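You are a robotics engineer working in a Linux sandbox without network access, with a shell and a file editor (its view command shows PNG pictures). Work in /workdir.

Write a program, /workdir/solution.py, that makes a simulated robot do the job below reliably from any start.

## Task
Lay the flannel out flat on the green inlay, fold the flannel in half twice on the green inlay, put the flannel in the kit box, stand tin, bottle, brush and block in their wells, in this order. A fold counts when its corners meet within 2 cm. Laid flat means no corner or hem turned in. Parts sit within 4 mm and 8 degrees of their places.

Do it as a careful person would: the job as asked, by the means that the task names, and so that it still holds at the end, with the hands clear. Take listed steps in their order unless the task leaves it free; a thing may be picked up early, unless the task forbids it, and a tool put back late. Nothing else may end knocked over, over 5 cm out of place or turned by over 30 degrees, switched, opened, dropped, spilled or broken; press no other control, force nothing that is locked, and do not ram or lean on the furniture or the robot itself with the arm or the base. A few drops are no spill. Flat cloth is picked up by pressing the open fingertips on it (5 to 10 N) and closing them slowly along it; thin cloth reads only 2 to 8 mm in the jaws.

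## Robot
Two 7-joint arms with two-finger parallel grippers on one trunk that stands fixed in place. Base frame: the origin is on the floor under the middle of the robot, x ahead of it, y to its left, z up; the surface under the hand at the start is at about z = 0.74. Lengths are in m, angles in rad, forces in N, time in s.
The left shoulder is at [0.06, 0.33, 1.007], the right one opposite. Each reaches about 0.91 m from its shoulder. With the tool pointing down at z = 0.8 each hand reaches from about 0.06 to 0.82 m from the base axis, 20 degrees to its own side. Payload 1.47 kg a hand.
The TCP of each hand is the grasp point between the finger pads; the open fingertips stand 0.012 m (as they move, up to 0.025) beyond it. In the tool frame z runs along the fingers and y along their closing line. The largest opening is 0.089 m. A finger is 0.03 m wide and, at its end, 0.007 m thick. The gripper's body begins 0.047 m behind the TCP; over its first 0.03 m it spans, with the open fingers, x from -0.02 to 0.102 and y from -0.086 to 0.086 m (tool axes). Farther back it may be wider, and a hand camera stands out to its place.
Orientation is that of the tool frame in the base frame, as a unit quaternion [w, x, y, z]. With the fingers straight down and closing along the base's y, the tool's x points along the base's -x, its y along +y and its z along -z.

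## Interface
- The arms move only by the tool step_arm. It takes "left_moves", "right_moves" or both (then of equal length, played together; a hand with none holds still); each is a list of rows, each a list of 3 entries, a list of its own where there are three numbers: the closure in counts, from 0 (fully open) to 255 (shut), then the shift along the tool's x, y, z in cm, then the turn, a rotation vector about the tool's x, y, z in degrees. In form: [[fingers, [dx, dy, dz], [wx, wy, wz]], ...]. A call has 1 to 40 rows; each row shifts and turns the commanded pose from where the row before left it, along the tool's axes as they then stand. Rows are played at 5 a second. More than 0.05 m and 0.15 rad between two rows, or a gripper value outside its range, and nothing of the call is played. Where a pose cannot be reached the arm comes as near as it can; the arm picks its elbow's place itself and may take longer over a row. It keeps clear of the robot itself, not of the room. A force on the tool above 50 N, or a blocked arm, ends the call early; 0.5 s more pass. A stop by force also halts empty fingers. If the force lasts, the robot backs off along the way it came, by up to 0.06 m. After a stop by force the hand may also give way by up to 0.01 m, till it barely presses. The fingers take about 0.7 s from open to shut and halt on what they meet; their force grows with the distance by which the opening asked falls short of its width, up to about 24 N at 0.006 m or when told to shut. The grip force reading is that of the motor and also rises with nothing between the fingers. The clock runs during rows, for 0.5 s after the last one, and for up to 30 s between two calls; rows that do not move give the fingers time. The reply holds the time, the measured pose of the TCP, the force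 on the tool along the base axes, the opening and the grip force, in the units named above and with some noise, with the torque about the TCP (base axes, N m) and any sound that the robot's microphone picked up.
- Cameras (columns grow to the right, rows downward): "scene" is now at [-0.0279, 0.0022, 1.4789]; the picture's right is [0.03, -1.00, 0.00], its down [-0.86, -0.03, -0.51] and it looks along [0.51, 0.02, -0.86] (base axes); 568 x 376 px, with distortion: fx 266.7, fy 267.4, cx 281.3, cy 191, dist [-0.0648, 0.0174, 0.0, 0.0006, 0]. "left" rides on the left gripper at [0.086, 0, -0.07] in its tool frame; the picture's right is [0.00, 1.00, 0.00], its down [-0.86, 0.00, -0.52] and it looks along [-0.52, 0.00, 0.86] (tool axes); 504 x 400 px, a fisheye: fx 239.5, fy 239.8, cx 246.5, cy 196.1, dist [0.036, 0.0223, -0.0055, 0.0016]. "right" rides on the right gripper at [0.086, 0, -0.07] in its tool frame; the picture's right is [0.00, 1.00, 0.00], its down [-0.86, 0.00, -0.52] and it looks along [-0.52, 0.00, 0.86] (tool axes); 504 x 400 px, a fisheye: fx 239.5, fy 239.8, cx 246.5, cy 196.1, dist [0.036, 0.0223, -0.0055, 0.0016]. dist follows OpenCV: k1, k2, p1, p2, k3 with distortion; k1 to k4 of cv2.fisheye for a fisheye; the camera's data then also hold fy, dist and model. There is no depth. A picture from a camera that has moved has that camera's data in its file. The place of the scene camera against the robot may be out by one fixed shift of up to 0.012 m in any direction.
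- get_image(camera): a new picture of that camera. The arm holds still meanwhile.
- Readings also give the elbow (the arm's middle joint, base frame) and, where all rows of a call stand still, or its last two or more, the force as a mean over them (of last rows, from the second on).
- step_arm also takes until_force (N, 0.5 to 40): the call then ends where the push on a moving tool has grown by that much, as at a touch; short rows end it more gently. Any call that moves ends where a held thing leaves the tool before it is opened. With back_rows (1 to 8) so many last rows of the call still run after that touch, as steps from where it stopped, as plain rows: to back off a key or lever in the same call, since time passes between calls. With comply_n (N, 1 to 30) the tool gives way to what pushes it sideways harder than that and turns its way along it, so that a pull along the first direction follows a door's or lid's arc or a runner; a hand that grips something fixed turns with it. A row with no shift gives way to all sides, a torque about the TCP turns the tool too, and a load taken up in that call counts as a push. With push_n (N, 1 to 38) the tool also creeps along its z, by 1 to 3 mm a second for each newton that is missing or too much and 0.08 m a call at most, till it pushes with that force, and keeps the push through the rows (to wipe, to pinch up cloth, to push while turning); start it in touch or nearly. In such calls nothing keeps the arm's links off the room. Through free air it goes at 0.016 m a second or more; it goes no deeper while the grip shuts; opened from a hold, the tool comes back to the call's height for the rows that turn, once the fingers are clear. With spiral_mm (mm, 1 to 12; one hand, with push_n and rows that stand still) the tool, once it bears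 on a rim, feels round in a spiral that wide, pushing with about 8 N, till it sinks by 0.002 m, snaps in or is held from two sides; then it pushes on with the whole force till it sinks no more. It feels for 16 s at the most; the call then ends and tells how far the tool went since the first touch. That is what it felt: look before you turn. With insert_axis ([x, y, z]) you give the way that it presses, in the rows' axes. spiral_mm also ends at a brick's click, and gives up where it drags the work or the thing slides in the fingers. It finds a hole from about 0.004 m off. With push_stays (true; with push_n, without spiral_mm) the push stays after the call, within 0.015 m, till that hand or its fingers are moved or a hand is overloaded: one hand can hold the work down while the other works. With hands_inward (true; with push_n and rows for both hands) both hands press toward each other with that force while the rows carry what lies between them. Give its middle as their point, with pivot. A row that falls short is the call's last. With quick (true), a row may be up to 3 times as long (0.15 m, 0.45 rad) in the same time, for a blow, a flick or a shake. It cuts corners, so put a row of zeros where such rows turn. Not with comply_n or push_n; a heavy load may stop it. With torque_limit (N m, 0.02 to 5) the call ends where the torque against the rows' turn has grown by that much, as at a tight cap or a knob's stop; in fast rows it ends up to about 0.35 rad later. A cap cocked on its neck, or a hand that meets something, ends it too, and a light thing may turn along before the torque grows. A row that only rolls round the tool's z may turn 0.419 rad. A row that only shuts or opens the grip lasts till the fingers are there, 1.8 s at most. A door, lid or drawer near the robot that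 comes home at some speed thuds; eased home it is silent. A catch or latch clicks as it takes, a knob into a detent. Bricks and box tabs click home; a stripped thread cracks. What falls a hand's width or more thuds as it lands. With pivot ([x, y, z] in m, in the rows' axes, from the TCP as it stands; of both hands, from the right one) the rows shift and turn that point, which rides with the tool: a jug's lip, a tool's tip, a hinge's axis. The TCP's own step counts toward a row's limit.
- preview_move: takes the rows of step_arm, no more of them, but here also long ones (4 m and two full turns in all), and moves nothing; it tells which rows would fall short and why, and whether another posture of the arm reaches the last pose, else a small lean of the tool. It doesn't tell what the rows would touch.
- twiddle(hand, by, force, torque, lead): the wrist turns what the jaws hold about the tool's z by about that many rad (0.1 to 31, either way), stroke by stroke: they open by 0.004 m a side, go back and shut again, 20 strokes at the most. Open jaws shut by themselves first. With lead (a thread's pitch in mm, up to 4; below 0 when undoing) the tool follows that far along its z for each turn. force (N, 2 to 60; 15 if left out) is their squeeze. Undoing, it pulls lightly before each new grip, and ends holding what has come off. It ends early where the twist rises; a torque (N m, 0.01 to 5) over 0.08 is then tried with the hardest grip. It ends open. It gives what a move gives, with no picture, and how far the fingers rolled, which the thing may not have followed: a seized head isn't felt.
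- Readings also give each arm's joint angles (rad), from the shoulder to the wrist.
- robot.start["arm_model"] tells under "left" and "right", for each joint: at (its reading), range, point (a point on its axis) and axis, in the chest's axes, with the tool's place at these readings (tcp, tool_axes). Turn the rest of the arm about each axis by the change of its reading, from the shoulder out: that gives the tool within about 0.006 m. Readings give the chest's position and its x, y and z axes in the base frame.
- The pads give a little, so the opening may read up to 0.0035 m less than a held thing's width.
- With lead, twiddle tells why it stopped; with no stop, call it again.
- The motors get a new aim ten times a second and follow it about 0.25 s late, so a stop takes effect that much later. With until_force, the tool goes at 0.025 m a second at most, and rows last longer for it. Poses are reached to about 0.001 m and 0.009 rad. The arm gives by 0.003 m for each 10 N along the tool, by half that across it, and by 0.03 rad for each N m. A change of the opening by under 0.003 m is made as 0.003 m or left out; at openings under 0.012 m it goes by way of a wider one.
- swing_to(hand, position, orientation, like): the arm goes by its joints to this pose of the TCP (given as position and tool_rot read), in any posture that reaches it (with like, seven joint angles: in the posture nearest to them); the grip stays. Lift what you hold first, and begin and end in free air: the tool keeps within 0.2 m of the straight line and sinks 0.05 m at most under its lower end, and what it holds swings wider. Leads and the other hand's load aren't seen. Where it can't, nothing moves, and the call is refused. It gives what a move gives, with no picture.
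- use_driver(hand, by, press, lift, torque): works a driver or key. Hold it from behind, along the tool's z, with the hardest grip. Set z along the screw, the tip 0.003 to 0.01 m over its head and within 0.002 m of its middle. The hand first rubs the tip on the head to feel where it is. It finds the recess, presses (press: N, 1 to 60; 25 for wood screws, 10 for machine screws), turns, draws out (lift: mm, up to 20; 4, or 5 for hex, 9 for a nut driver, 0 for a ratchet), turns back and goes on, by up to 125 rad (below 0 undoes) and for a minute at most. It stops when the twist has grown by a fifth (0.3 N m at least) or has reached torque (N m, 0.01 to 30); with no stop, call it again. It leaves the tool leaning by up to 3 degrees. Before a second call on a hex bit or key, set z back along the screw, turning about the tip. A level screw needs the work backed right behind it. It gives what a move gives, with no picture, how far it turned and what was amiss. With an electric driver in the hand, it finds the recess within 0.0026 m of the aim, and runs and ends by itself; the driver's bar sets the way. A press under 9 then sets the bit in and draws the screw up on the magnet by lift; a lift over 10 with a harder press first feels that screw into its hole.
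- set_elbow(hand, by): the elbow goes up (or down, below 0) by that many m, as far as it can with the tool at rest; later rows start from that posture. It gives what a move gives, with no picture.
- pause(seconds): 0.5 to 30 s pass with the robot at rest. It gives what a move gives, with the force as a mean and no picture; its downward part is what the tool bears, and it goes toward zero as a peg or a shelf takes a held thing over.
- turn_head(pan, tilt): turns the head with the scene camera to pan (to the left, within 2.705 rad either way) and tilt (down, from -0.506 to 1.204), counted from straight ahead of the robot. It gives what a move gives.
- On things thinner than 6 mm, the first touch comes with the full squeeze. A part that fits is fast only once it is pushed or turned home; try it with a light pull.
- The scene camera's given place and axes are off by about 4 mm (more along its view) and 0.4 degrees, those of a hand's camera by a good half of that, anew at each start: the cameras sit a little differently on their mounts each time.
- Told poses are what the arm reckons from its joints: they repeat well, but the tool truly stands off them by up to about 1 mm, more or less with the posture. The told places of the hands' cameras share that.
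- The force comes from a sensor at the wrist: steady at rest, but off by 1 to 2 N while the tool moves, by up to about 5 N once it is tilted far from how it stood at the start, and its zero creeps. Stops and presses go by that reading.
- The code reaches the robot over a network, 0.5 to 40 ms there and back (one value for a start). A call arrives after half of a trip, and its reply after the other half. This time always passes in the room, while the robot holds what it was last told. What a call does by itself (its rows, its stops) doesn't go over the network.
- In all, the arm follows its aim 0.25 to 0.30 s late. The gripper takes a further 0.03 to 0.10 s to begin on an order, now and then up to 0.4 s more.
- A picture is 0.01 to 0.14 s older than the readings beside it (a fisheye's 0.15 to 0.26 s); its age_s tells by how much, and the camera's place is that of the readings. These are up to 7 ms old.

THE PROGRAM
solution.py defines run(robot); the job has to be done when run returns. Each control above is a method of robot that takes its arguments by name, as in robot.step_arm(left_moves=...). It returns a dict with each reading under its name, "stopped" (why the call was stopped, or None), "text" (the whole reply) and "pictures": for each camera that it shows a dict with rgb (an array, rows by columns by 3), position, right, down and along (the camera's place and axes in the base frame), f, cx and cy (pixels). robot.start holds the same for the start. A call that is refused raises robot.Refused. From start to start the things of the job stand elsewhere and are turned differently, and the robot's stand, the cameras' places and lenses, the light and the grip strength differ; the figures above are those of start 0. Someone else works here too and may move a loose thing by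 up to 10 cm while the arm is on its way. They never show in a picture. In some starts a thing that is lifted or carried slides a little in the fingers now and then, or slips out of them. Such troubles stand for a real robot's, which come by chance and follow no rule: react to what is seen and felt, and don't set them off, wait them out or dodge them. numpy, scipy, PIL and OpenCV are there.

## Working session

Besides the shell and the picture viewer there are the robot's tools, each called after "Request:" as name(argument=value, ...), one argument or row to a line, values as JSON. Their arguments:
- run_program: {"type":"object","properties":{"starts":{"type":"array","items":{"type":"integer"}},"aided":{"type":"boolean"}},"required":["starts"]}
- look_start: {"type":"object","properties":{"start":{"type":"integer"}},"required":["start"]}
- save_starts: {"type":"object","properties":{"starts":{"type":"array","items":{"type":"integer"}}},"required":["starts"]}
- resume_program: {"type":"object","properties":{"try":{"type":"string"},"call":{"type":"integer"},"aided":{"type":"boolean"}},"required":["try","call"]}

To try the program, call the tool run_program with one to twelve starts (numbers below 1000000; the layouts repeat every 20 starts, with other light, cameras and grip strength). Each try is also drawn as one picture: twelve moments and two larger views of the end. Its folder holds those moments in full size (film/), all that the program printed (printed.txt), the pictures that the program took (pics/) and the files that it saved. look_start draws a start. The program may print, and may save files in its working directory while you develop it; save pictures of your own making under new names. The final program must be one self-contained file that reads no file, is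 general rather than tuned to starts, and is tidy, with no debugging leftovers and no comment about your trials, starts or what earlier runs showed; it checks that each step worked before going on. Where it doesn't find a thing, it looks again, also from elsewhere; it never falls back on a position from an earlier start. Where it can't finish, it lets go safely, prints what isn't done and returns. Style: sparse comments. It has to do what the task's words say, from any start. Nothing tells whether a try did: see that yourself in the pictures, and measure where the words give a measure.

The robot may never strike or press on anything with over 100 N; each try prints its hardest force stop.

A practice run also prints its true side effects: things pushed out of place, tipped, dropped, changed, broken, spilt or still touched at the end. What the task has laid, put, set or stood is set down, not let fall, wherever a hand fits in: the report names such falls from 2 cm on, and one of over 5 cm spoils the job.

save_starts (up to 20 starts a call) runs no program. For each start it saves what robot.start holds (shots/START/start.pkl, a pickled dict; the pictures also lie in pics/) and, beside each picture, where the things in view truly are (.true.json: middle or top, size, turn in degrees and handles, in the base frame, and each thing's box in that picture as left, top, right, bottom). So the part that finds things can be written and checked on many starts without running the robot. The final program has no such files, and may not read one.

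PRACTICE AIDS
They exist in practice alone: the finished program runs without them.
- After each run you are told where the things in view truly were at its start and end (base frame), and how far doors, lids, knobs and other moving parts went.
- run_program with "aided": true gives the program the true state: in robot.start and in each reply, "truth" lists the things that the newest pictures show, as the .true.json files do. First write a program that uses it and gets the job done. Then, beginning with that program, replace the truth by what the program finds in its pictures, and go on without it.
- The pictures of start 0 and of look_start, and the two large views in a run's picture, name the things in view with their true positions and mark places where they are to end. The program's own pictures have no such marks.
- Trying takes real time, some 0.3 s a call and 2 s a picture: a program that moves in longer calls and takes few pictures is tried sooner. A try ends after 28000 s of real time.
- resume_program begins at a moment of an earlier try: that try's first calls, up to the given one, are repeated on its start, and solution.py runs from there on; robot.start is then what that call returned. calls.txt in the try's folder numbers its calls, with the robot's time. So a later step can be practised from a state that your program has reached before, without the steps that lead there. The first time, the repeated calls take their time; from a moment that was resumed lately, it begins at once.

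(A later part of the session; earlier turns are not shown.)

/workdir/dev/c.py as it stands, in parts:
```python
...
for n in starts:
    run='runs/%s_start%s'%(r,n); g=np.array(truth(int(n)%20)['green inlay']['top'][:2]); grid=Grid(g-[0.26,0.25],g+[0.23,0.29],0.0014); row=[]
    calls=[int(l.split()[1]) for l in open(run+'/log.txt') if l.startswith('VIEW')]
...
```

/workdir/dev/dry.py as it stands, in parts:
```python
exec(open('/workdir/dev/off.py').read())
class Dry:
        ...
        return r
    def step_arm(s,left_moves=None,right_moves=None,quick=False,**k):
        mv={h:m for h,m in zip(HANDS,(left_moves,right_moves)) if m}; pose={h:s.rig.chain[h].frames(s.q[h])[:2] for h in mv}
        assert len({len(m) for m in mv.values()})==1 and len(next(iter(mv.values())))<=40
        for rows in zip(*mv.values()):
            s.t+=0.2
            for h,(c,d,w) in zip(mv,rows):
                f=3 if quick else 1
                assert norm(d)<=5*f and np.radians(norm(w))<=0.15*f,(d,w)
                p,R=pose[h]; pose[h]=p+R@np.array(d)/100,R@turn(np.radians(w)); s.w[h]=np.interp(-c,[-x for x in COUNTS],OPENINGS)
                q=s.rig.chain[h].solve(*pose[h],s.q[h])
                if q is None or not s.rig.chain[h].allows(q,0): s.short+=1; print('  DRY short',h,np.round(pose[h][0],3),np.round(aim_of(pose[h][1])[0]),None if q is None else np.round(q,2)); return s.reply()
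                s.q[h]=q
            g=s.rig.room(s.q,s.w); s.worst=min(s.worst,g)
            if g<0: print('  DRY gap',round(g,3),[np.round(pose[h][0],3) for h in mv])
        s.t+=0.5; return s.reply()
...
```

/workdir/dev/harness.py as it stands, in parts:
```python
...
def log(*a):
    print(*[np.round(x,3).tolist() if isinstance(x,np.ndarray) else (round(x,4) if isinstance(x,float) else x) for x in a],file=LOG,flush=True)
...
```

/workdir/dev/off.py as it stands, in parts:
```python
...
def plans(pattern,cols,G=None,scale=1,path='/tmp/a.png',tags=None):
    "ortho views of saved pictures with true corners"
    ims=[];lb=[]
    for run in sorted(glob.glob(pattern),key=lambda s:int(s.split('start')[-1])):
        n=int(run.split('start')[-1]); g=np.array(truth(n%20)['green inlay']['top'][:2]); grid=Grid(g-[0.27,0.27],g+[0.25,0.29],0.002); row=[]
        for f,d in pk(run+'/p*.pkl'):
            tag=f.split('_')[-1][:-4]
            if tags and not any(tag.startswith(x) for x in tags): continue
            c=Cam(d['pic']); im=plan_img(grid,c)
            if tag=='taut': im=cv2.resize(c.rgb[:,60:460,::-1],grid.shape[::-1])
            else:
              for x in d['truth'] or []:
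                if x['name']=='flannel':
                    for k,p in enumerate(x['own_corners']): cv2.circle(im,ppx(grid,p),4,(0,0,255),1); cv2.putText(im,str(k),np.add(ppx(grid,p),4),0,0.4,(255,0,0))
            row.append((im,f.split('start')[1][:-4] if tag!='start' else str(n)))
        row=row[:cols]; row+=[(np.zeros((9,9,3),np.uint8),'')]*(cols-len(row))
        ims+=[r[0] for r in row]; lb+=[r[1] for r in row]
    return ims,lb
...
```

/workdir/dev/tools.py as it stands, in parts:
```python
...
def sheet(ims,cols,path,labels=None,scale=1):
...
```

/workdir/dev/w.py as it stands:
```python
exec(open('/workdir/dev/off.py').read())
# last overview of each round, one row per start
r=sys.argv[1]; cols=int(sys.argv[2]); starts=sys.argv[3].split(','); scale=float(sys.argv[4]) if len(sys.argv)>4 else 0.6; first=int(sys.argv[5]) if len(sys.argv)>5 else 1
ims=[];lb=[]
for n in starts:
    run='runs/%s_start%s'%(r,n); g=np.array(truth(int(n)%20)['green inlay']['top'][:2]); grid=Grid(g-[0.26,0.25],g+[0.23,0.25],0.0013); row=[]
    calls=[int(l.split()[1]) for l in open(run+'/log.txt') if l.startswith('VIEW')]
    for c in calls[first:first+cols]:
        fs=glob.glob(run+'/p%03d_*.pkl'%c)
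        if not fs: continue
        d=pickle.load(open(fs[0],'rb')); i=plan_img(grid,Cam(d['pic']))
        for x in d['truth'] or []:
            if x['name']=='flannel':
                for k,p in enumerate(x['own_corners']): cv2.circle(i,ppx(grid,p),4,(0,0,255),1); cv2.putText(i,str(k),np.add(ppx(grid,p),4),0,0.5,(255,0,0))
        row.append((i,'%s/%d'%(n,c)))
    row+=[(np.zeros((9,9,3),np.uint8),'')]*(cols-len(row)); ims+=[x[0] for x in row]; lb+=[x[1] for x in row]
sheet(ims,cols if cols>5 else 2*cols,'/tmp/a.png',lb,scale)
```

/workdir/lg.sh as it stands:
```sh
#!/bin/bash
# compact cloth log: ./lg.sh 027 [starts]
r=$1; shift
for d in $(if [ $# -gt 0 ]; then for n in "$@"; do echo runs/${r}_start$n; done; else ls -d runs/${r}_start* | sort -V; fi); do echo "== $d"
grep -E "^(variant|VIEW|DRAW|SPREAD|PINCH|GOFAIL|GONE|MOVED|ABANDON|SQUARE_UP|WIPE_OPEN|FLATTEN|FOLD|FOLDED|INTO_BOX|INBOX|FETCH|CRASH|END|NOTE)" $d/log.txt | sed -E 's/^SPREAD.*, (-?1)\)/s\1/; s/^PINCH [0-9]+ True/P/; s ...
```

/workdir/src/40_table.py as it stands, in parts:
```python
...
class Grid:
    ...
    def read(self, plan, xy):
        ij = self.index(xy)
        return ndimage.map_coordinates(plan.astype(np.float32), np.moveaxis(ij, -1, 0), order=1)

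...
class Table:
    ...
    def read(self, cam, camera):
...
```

```bash
cd /workdir && cat dev/off.py && cat > /tmp/f1.py <<'E'
exec(open('/workdir/dev/off.py').read())
import re
for n in sys.argv[2:]:
    run='runs/%s_start%s'%(sys.argv[1],n)
    L=open(run+'/log.txt').read().split('\n')
    i=[k for k,l in enumerate(L) if l.startswith('FLATTEN')][0]
    print('==',n)
    for l in L[i-2:]:
        if l.startswith('VIEW'):
            c=int(l.split()[1]); d=pickle.load(open(glob.glob(run+'/p%03d_*.pkl'%c)[0],'rb'))
            f=[x for x in d['truth'] if x['name']=='flannel'][0]; print(l[:100]); print('    ',f['own_corners'],f['top_z'])
        elif l.startswith(('PINCH','FOLD')): print(l)
        elif 'step_arm' in l and ' w0.00' in l: print('  ',re.sub(r'step_arm|\(\d+\)','',l)[:190])
E
python /tmp/f1.py 036 8 11 5 | cut -c1-200
```

```text
import glob
for f in sorted(glob.glob('/workdir/src/*.py')): exec(open(f).read())
exec(open('/workdir/dev/tools.py').read().replace("exec(open('/workdir/dev/cam.py').read())",""))
class Fake:
    Refused=Exception
    def __init__(s,i): s.start=pickle.load(open(f'/workdir/shots/{i}/start.pkl','rb'))
    def get_image(s,camera): return {'pictures':s.start['pictures']}
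def plan_img(grid,cam,z=0.74): return np.ascontiguousarray(np.clip(grid.warp(cam,cam.rgb,z),0,255).astype(np.uint8)[::-1,::-1,::-1])
def ppx(grid,xy):
    ij=grid.index(xy); return (int(round(grid.shape[1]-1-ij[1])),int(round(grid.shape[0]-1-ij[0])))
def plans(pattern,cols,G=None,scale=1,path='/tmp/a.png',tags=None):
    "ortho views of saved pictures with true corners"
    ims=[];lb=[]
    for run in sorted(glob.glob(pattern),key=lambda s:int(s.split('start')[-1])):
        n=int(run.split('start')[-1]); g=np.array(truth(n%20)['green inlay']['top'][:2]); grid=Grid(g-[0.27,0.27],g+[0.25,0.29],0.002); row=[]
        for f,d in pk(run+'/p*.pkl'):
            tag=f.split('_')[-1][:-4]
            if tags and not any(tag.startswith(x) for x in tags): continue
            c=Cam(d['pic']); im=plan_img(grid,c)
            if tag=='taut': im=cv2.resize(c.rgb[:,60:460,::-1],grid.shape[::-1])
            else:
              for x in d['truth'] or []:
                if x['name']=='flannel':
                    for k,p in enumerate(x['own_corners']): cv2.circle(im,ppx(grid,p),4,(0,0,255),1); cv2.putText(im,str(k),np.add(ppx(grid,p),4),0,0.4,(255,0,0))
            row.append((im,f.split('start')[1][:-4] if tag!='start' else str(n)))
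        row=row[:cols]; row+=[(np.zeros((9,9,3),np.uint8),'')]*(cols-len(row))
        ims+=[r[0] for r in row]; lb+=[r[1] for r in row]
    return ims,lb
def replay(run):
    "table with calibration from a survey run, and a reader of its pictures"
    n=int(run.split('start')[-1])%20; f=Fake(n); rig=Rig(f); t=Table(rig); t.survey(t.read(Cam(f.start['pictures']['scene']),'scene'))
    def rd(d):
        rig.now=d['last']; return t.read(Cam(d['pic']),d['cam'])
    t.fit_mounts([(d['cam'],rd(d)) for f,d in pk(run+'/p*_cal*.pkl')])
    return t,rd
== 8
VIEW 95 area 1.01 sides [314, 309, 311, 313] diag [439, 443] blunt 4 stray 5 | open 0.99 d [314, 311
     [[0.684, 0.029, 0.745], [0.71, 0.342, 0.741], [0.401, 0.374, 0.743], [0.371, 0.059, 0.741]] 0.747
   # 100   t=182.4    l [0.5547, 0.3433, 0.7664] F[0.2, -0.6, 9.3] w0.0044/4.3 r [0.5234, 0.0609, 0.766] F[-1.7, -0.2, 8.9] w0.0044/3.9
   # 101   t=183.8    l [0.5501, 0.3437, 0.7973] F[-0.1, -0.1, -0.1] w0.002/28.1 r [0.5239, 0.0559, 0.7971] F[-0.2, -0.2, -0.1] w0.002/28.0
PINCH 101 True [0.002, 0.002]
   # 102   t=188.3    l [0.5354, 0.4054, 0.9404] F[0.2, -0.1, -0.3] w0.002/28.1 r [0.2733, 0.2831, 0.941] F[-0.1, 0.1, -0.2] w0.002/28.1
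   # 103   t=192.2    l [0.6367, 0.1808, 0.7722] F[-0.5, -0.5, -0.1] w0.002/27.6 r [0.3762, 0.0587, 0.7719] F[0.2, -0.1, 0.0] w0.002/27.8
FOLD 104 True
VIEW 107 area 0.52 sides [156, 321, 161, 310] diag [357, 349] blunt 9 stray 9 | open 0.52 d [315, 13
     [[0.301, 0.205, 0.741], [0.595, 0.318, 0.745], [0.584, 0.324, 0.747], [0.305, 0.176, 0.744]] 0.753
FOLDED 1 True
   # 112   t=209.9    l [0.4504, 0.2502, 0.769] F[2.2, 0.0, 10.6] w0.0076/14.3 r [0.4945, 0.1395, 0.7689] F[-0.6, 0.0, 9.5] w0.0048/7.8
   # 113   t=211.3    l [0.4435, 0.2511, 0.7992] F[1.9, -2.3, 0.0] w0.0024/27.3 r [0.4921, 0.1337, 0.7993] F[-0.8, 2.3, -0.2] w0.0032/3.0
   # 114   t=212.5    l [0.447, 0.2513, 0.7735] F[2.1, -3.3, 3.5] w0.0024/27.8
   # 117   t=220.8    l [0.4462, 0.2504, 0.7682] F[-1.1, 0.4, 10.0] w0.0032/27.9
   # 118   t=222.2    l [0.4458, 0.2515, 0.8019] F[1.2, -0.4, -0.2] w0.0028/27.9
PINCH 118 True [0.0028, 0.0032]
   # 119   t=225.8    l [0.3201, 0.1945, 0.9429] F[0.9, -0.1, 0.0] w0.0028/27.5 r [0.3205, 0.0676, 0.9433] F[0.1, 0.6, 0.1] w0.0032/3.8
   # 120   t=229.6    l [0.5603, 0.1942, 0.7759] F[0.5, 0.1, 0.9] w0.0028/27.3 r [0.5596, 0.069, 0.7759] F[-0.2, 0.2, 2.0] w0.0036/4.8
FOLD 121 True
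VIEW 124 area 0.26 sides [158, 151, 160, 169] diag [224, 227] blunt 12 stray 10 | open 0.26 d [19, 2
     [[0.435, 0.218, 0.742], [0.423, 0.203, 0.741], [0.446, 0.22, 0.744], [0.429, 0.19, 0.746]] 0.765
FOLDED 2 True
   # 132   t=248.3    l [0.5604, 0.1853, 0.7686] F[1.0, -0.1, 7.1] w0.004/5.2 r [0.554, 0.0704, 0.7684] F[0.7, 0.3, 5.9] w0.0028/27.9
   # 133   t=250.7    l [0.4566, 0.19, 0.9547] F[0.8, 0.2, 0.0] w0.0036/5.4 r [0.4501, 0.0773, 0.9538] F[-0.2, 0.2, 0.1] w0.0028/27.6
   # 134   t=254.3    l [0.2959, -0.095, 1.0268] F[1.3, 0.9, -0.3] w0.0036/4.7 r [0.3027, -0.208, 1.0278] F[0.2, 0.0, -0.1] w0.0028/28.5
   # 135   t=268.7    l [0.4811, -0.0883, 0.7845] F[0.8, 0.5, 0.0] w0.0036/4.5 r [0.4859, -0.1967, 0.7847] F[-0.1, -0.1, 0.3] w0.0028/27.6
VIEW 139 area 0.26 sides [156, 146, 155, 176] diag [222, 225] blunt 13 stray 10 | open 0.26 d [16, 1
     [[0.354, -0.058, 0.749], [0.344, -0.071, 0.749], [0.358, -0.06, 0.748], [0.351, -0.087, 0.752]] 0.77
FOLDED 2 False
== 11
VIEW 193 area 0.97 sides [293, 307, 310, 309] diag [432, 431] blunt 4 stray 9 | open 0.93 d [312, 30
     [[0.573, 0.316, 0.743], [0.261, 0.311, 0.741], [0.263, 0.003, 0.753], [0.566, 0.008, 0.745]] 0.754
   # 198   t=361.4    l [0.4172, 0.2987, 0.7658] F[-1.1, 0.3, 8.4] w0.0021/28.5 r [0.4191, 0.018, 0.7658] F[-1.0, -0.4, 8.3] w0.0021/27.6
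   # 199   t=362.7    l [0.4125, 0.2993, 0.7997] F[0.1, 0.0, 0.1] w0.0021/28.0 r [0.4164, 0.0154, 0.7985] F[0.1, -0.3, 0.0] w0.0021/28.0
PINCH 199 True [0.0021, 0.0021]
   # 200   t=367.1    l [0.5234, 0.3837, 0.9403] F[0.2, -0.1, 0.1] w0.0021/27.9 r [0.2661, 0.2634, 0.9396] F[0.2, -0.3, 0.2] w0.0021/28.1
   # 201   t=370.9    l [0.6294, 0.1604, 0.7715] F[-0.4, -0.1, 0.2] w0.0021/28.0 r [0.3699, 0.0396, 0.773] F[0.5, 0.0, 0.3] w0.0021/27.8
FOLD 202 True
VIEW 205 area 0.50 sides [161, 317, 146, 315] diag [350, 352] blunt 9 stray 7 | open 0.49 d [9, 309,
     [[0.567, 0.294, 0.741], [0.574, 0.3, 0.741], [0.299, 0.161, 0.757], [0.312, 0.139, 0.74]] 0.761
FOLDED 1 True
   # 210   t=385.2    l [0.4409, 0.2135, 0.769] F[0.0, -1.1, 11.7] w0.0021/28.5 r [0.4961, 0.1083, 0.7689] F[-0.8, -0.3, 10.9] w0.0036/27.4
   # 211   t=386.6    l [0.4347, 0.2162, 0.7999] F[1.3, -2.1, -0.2] w0.0021/28.2 r [0.4925, 0.1035, 0.7984] F[-1.4, 2.2, 0.5] w0.0021/27.2
   # 212   t=387.7    l [0.4368, 0.2155, 0.7714] F[1.7, -2.4, 1.2] w0.0021/27.9
   # 215   t=395.4    l [0.4383, 0.2148, 0.7684] F[-2.6, 0.3, 12.1] w0.0025/27.4
   # 216   t=396.7    l [0.4355, 0.2157, 0.8007] F[0.5, -0.6, 0.3] w0.0025/28.5
   # 217   t=398.0    l [0.4365, 0.216, 0.7716] F[0.2, 0.0, 0.5] w0.0025/27.5
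   # 220   t=405.5    l [0.436, 0.2172, 0.7678] F[-1.5, 0.4, 10.8] w0.0025/28.1
   # 221   t=406.8    l [0.4343, 0.2187, 0.8021] F[0.6, -0.4, -0.3] w0.0025/28.1
   # 222   t=408.0    l [0.4349, 0.2193, 0.7705] F[0.2, -0.1, 0.2] w0.0025/28.3
   # 225   t=414.7    l [0.4413, 0.2107, 0.7691] F[-0.8, -0.3, 10.1] w0.0032/28.2
   # 226   t=416.0    l [0.4364, 0.2125, 0.801] F[0.6, -0.4, -0.1] w0.0021/27.9
   # 227   t=417.2    l [0.4395, 0.212, 0.7726] F[0.3, 0.3, 2.9] w0.0021/27.6
PINCH 228 False [0.0467, 0.0021]
   # 231   t=425.4    r [0.4933, 0.1022, 0.7855] F[-0.1, 0.0, 0.0] w0.0021/27.3
FOLD 232 False
VIEW 238 area 0.45 sides [157, 264, 158, 280] diag [318, 311] blunt 11 stray 11 | open 0.44 d [8, 25
     [[0.552, 0.266, 0.741], [0.56, 0.268, 0.741], [0.324, 0.176, 0.754], [0.331, 0.126, 0.74]] 0.773
FOLDED 2 False
== 5
VIEW 115 area 1.00 sides [303, 311, 312, 309] diag [442, 431] blunt 4 stray 9 | open 0.96 d [308, 30
     [[0.384, -0.158, 0.743], [0.687, -0.103, 0.741], [0.656, 0.199, 0.742], [0.345, 0.151, 0.747]] 0.753
   # 120   t=217.4    l [0.5011, 0.1602, 0.7659] F[-0.2, 0.8, 8.7] w0.002/28.5 r [0.537, -0.1191, 0.7655] F[-0.6, -0.1, 7.0] w0.004/3.2
   # 121   t=218.8    l [0.4969, 0.1625, 0.7981] F[0.3, -0.1, 0.1] w0.002/27.3 r [0.5352, -0.1212, 0.7988] F[0.1, -0.1, 0.2] w0.002/27.7
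PINCH 121 True [0.002, 0.002]
   # 122   t=223.7    l [0.5739, 0.243, 0.9406] F[0.4, 0.1, 0.1] w0.002/28.2 r [0.3155, 0.1234, 0.9401] F[0.1, -0.3, 0.1] w0.002/28.1
   # 123   t=228.1    l [0.6707, 0.0168, 0.7743] F[0.2, -0.2, 0.0] w0.002/28.0 r [0.4195, -0.1013, 0.772] F[-0.2, 0.2, -0.1] w0.002/27.5
FOLD 124 True
VIEW 127 area 0.51 sides [158, 310, 155, 317] diag [351, 349] blunt 1 stray 4 | open 0.5 d [19, 299,
     [[0.342, 0.031, 0.748], [0.36, 0.025, 0.746], [0.627, 0.16, 0.743], [0.628, 0.162, 0.751]] 0.753
FOLDED 1 True
   # 133   t=244.4    l [0.4921, 0.0827, 0.7689] F[-0.8, 0.5, 10.2] w0.002/27.4 r [0.5434, -0.0244, 0.7685] F[0.4, 0.0, 10.7] w0.0028/28.3
   # 134   t=245.8    l [0.4888, 0.0849, 0.8002] F[2.3, -5.1, -0.1] w0.002/27.7 r [0.537, -0.0269, 0.798] F[-1.7, 4.7, -0.3] w0.0028/27.9
   # 135   t=246.9    l [0.4901, 0.0839, 0.774] F[3.0, -6.6, 2.2] w0.002/27.6
   # 138   t=255.1    l [0.4891, 0.086, 0.7676] F[-3.6, 0.4, 11.4] w0.002/28.0
   # 139   t=256.5    l [0.4892, 0.0866, 0.8012] F[0.4, 0.1, 0.1] w0.002/27.8
   # 140   t=257.6    l [0.4888, 0.0856, 0.7708] F[0.8, -0.1, 0.0] w0.002/27.3
   # 143   t=265.2    l [0.491, 0.088, 0.7678] F[0.3, 2.5, 10.6] w0.0028/28.2
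   # 144   t=266.6    l [0.4853, 0.0877, 0.8006] F[0.2, -0.1, 0.0] w0.0028/28.1
PINCH 144 True [0.0028, 0.0028]
   # 145   t=270.4    l [0.3609, 0.0345, 0.9433] F[0.5, 0.1, -0.1] w0.0028/27.6 r [0.3607, -0.0945, 0.9428] F[0.5, 0.0, -0.1] w0.0028/27.3
   # 146   t=274.1    l [0.6011, 0.0335, 0.7761] F[0.3, -0.3, 0.1] w0.0028/28.0 r [0.6003, -0.097, 0.7764] F[0.3, -0.1, 1.6] w0.0028/28.0
FOLD 147 True
VIEW 150 area 0.27 sides [160, 153, 169, 161] diag [223, 231] blunt 12 stray 10 | open 0.26 d [25, 1
     [[0.473, 0.05, 0.744], [0.466, 0.026, 0.749], [0.464, 0.039, 0.741], [0.502, 0.037, 0.74]] 0.769
FOLDED 2 True
   # 158   t=291.4    l [0.6052, 0.0155, 0.7693] F[1.8, 0.4, 6.7] w0.0052/3.5 r [0.5942, -0.1004, 0.7679] F[0.2, -1.0, 7.4] w0.0052/5.7
   # 159   t=293.8    l [0.5016, 0.0236, 0.9541] F[0.2, -0.1, -0.1] w0.002/27.5 r [0.4893, -0.0892, 0.9531] F[0.3, 0.4, -0.3] w0.004/3.3
   # 160   t=298.6    l [0.3044, -0.3158, 1.0277] F[0.4, 0.0, 0.1] w0.002/28.5 r [0.3064, -0.4286, 1.0286] F[0.1, 0.3, -0.2] w0.004/3.1
   # 161   t=313.2    l [0.4931, -0.3104, 0.7854] F[0.3, -0.2, 0.2] w0.002/28.3 r [0.4935, -0.4275, 0.7825] F[0.0, 0.0, -0.4] w0.004/3.0
VIEW 165 area 0.30 sides [152, 213, 207, 143] diag [287, 209] blunt 48 stray 26 | open 0.3 d [115, 1
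     [[0.364, -0.28, 0.751], [0.337, -0.387, 0.785], [0.322, -0.379, 0.785], [0.363, -0.287, 0.746]] 0.785
```

```bash
cd /workdir && ls runs/036_start8/*.pkl | tail -22 | xargs -n1 basename | tr '\n' ' '; cat dev/tools.py; cat > /tmp/f2.py <<'E'
exec(open('/workdir/dev/off.py').read())
ims=[];lb=[]
for n,c in ((8,107),(8,109),(8,110),(8,124)):
    f=glob.glob('runs/036_start%d/p%03d_*.pkl'%(n,c))[0]; d=pickle.load(open(f,'rb')); ims.append(np.ascontiguousarray(d['pic']['rgb'][:,:,::-1])); lb.append('%d/%d'%(n,c))
sheet(ims,2,'/tmp/a.png',lb,1.7)
E
python /tmp/f2.py
```

```text
p045_close.pkl p052_cone.pkl p054_close.pkl p065_over.pkl p068_close.pkl p069_close.pkl p080_over.pkl p083_over.pkl p085_hover.pkl p086_hover.pkl p092_over.pkl p095_over.pkl p097_hover.pkl p098_hover.pkl p107_over.pkl p109_hover.pkl p110_hover.pkl p124_over.pkl p127_over.pkl p129_hover.pkl p130_hover.pkl p139_over.pkl import sys,json,pickle,glob,os
import numpy as np, cv2
exec(open('/workdir/dev/cam.py').read())
def loadpic(path):
    path=path.replace('.png','')
    d=json.load(open(path+'.json')); d['rgb']=cv2.imread(path+'.png')[...,::-1].copy(); return d
def truth(i):
    T={}
    for cam in ['scene','left','right']:
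        for t in json.load(open(f'/workdir/shots/{i}/pics/000_{cam}.true.json'))['things']:
            T.setdefault(t['name']+(' top' if 'top' in t and t['name']=='kit box' else ''),t)
    return T
def ortho(c,x0,x1,y0,y1,res,z=0.74):
    X,Y=np.meshgrid(np.arange(x1,x0,-res),np.arange(y1,y0,-res),indexing='ij')
    uv=c.project(np.stack([X,Y,X*0+z],-1)).astype(np.float32)
    return cv2.remap(c.rgb,uv[...,0],uv[...,1],cv2.INTER_CUBIC)[...,::-1].copy()
def sheet(ims,cols,path,labels=None,scale=1):
    ims=[cv2.resize(i,None,fx=scale,fy=scale,interpolation=cv2.INTER_AREA if scale<1 else cv2.INTER_CUBIC) if scale!=1 else i.copy() for i in ims]
    h=max(i.shape[0] for i in ims); w=max(i.shape[1] for i in ims)
    rows=(len(ims)+cols-1)//cols
    out=np.zeros((rows*h,cols*w,3),np.uint8)
    for k,i in enumerate(ims):
        if i.ndim==2: i=cv2.cvtColor(i,cv2.COLOR_GRAY2BGR)
        if labels: cv2.putText(i,str(labels[k]),(3,14),0,0.5,(0,0,255),1,cv2.LINE_AA)
        out[k//cols*h:k//cols*h+i.shape[0],k%cols*w:k%cols*w+i.shape[1]]=i
    cv2.imwrite(path,out)
def pk(pattern):
    return [(f,pickle.load(open(f,'rb'))) for f in sorted(glob.glob(pattern))]
def pksheet(pattern,cols,scale=1,path='/tmp/a.png'):
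    L=pk(pattern); sheet([d['pic']['rgb'][...,::-1] for f,d in L],cols,path,[f.split('start')[-1][:-4] for f,d in L],scale)
```

View /tmp/a.png

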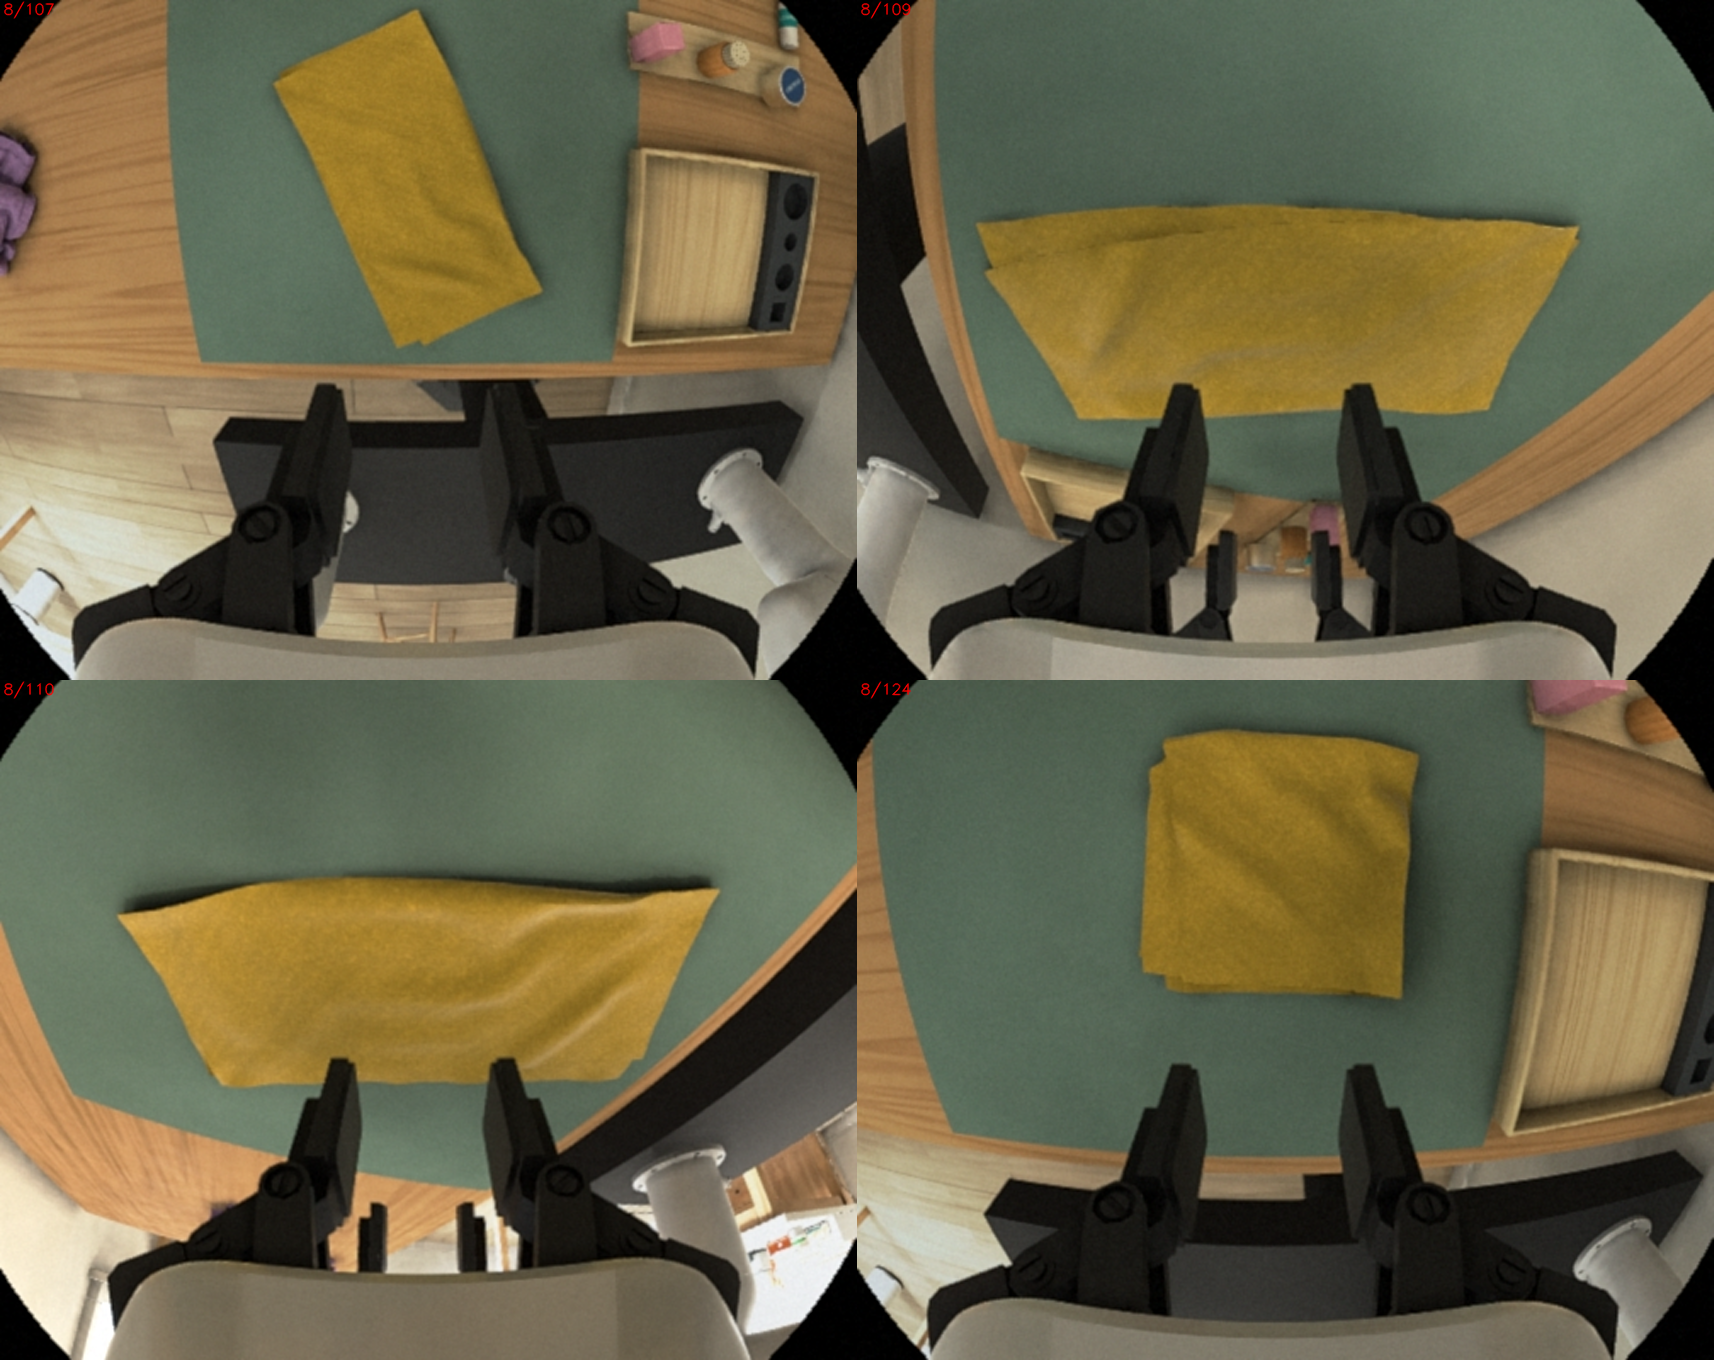

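```bash
cd /workdir && ./lg.sh 036 3 9 2 | cut -c1-210; python dev/w.py 036 10 3,9,2,6 0.42 0; sed -n 183,190p src/85_flannel.py
```

```text
== runs/036_start3
variant 0.0 0.034 
 41 a.29 [250,172,36,296] [309,193] b47 s27 .28 d [90,179,232,162,269,141]  P [19] D P [19] 
 62 a.54 [367,74,300,299] [433,281] b11 s10 .52 d [293,294,301,218,427,75]  s1 P [19,24] 
 79 a.51 [299,284,245,181] [421,238] b7 s6 .5 d [292,270,279,222,416,70]  s1 P [16,24] 
 96 a.53 [307,294,190,224] [410,247] b12 s9 .52 d [299,270,274,225,409,75]  s1 P [24,32] 
 112 a.50 [256,291,139,272] [395,259] b18 s17 .48 d [281,257,245,223,402,67]  s1 P [24,24] 
 130 a.82 [313,284,272,251] [407,383] b11 s20 .78 d [269,263,309,302,420,385] tuck [11,2,8,24] P [19] D P [27] 
 151 a.32 [428,151,471,961] [490,573] b469 s11 .32 d [301,121,169,257,418,52]  P [27] DRAW 156 False ABANDON 159 
 162 a.31 [358,154,297,138] [435,240] b23 s12 .31 d [296,127,174,252,422,52]  P [27] DRAW 167 False ABANDON 170 
 173 a.31 [368,137,251,188] [437,210] b33 s12 .31 d [298,126,173,253,422,53]  P [16] D P [19] 
 193 a.65 [301,232,329,172] [396,349] b18 s11 .62 d [302,79,273,172,254,345]  s1 P [19,19] END 209 1516 
== runs/036_start9
variant 0.0 0.042 
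 42 a.32 [248,224,316,22] [326,254] b39 s28 .29 d [93,179,213,101,269,57]  P [2] D P [2] 
 63 a.51 [291,300,30,417] [437,301] b8 s8 .49 d [253,293,273,297,437,46]  s-1 P [2,2] 
 77 a.75 [255,301,272,252] [381,381] b20 s17 .72 d [245,224,288,230,390,302] tuck [56,28,29,28] s1 P [23,23] 
 94 a.78 [294,258,248,287] [377,389] b14 s33 .74 d [297,252,280,182,369,349] tuck [27,30,14,61] s1 P [2,2] 
 111 a.76 [285,285,252,259] [382,381] b19 s14 .73 d [275,276,290,157,346,354] tuck [27,2,11,76] s-1 P [2,13] GOFAIL 119 [2,07] ABANDON 123 
 129 a.68 [245,259,261,252] [353,366] b22 s16 .65 d [274,241,285,162,341,343]  P [2] D P [29] 
 149 a.62 [328,134,310,255] [408,325] b17 s20 .59 d [219,268,123,303,197,388]  s-1 P [16,2] 
 162 a.70 [390,183,193,346] [395,349] b35 s17 .66 d [312,256,82,216,177,336]  s1 P [16,23] 
 178 a.96 [299,301,306,310] [442,417] b22 s15 .92 d [298,302,294,304,426,421] tuck [10,14,8,18] WIPE  
 191 a.95 [298,299,306,311] [440,418] b21 s14 .92 d [298,302,294,303,426,420] tuck [10,14,7,16] WIPE  END 198 1220 
== runs/036_start2
variant 0.09 0.034 
 40 a.28 [289,166,29,361] [374,177] b85 s31 .28 d [125,162,202,182,279,97]  P [2] D P [27] 
 62 a.69 [341,158,299,283] [430,332] b36 s26 .67 d [263,231,281,150,430,144]  SPREAD None P [2] D P [24] 
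 84 a.61 [355,107,310,281] [424,319] b11 s9 .6 d [281,305,198,280,435,116]  s1 P [2,24] 
 101 a.85 [266,272,311,299] [429,379] b15 s16 .83 d [281,285,296,292,431,383] tuck [8,22,5,17] WIPE  
 114 a.83 [283,244,303,301] [411,386] b15 s12 .81 d [249,291,296,290,418,376] tuck [10,13,5,22] s-1 P [2,2] 
 128 a.82 [269,327,281,262] [428,373] b18 s16 .8 d [305,287,213,273,424,324] tuck [17,7,15,51] s1 P [2,27] 
 145 a.84 [279,268,304,297] [435,373] b32 s24 .81 d [289,261,253,262,424,320] tuck [2,30,8,64] WIPE  
 157 a.89 [300,297,300,278] [433,397] b14 s11 .87 d [302,291,255,272,425,362] tuck [2,11,6,37] WIPE  
 170 a.91 [303,301,311,278] [440,403] b21 s16 .88 d [299,295,256,267,429,356] tuck [4,6,9,49] SQ 
 184 a.91 [303,306,280,296] [430,407] b25 s17 .88 d [300,298,258,267,410,382] tuck [7,4,4,51] SQ END 191 1093 
            if not self.draw_out(shape, tips):
                return False
            held = self.rig.place('left')[:2]
            views = (self.table.view('right', held + offset, 0.34, -45, 0.0, 0.04) for offset in ((-0.11, -0.33), (-0.1, -0.38)))
            cam = next(filter(None, views), None)
            mask = cloth_plan(self.table, cam)[0] if cam else None
            if cam is None or mask.sum() < 500:
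                return False
```

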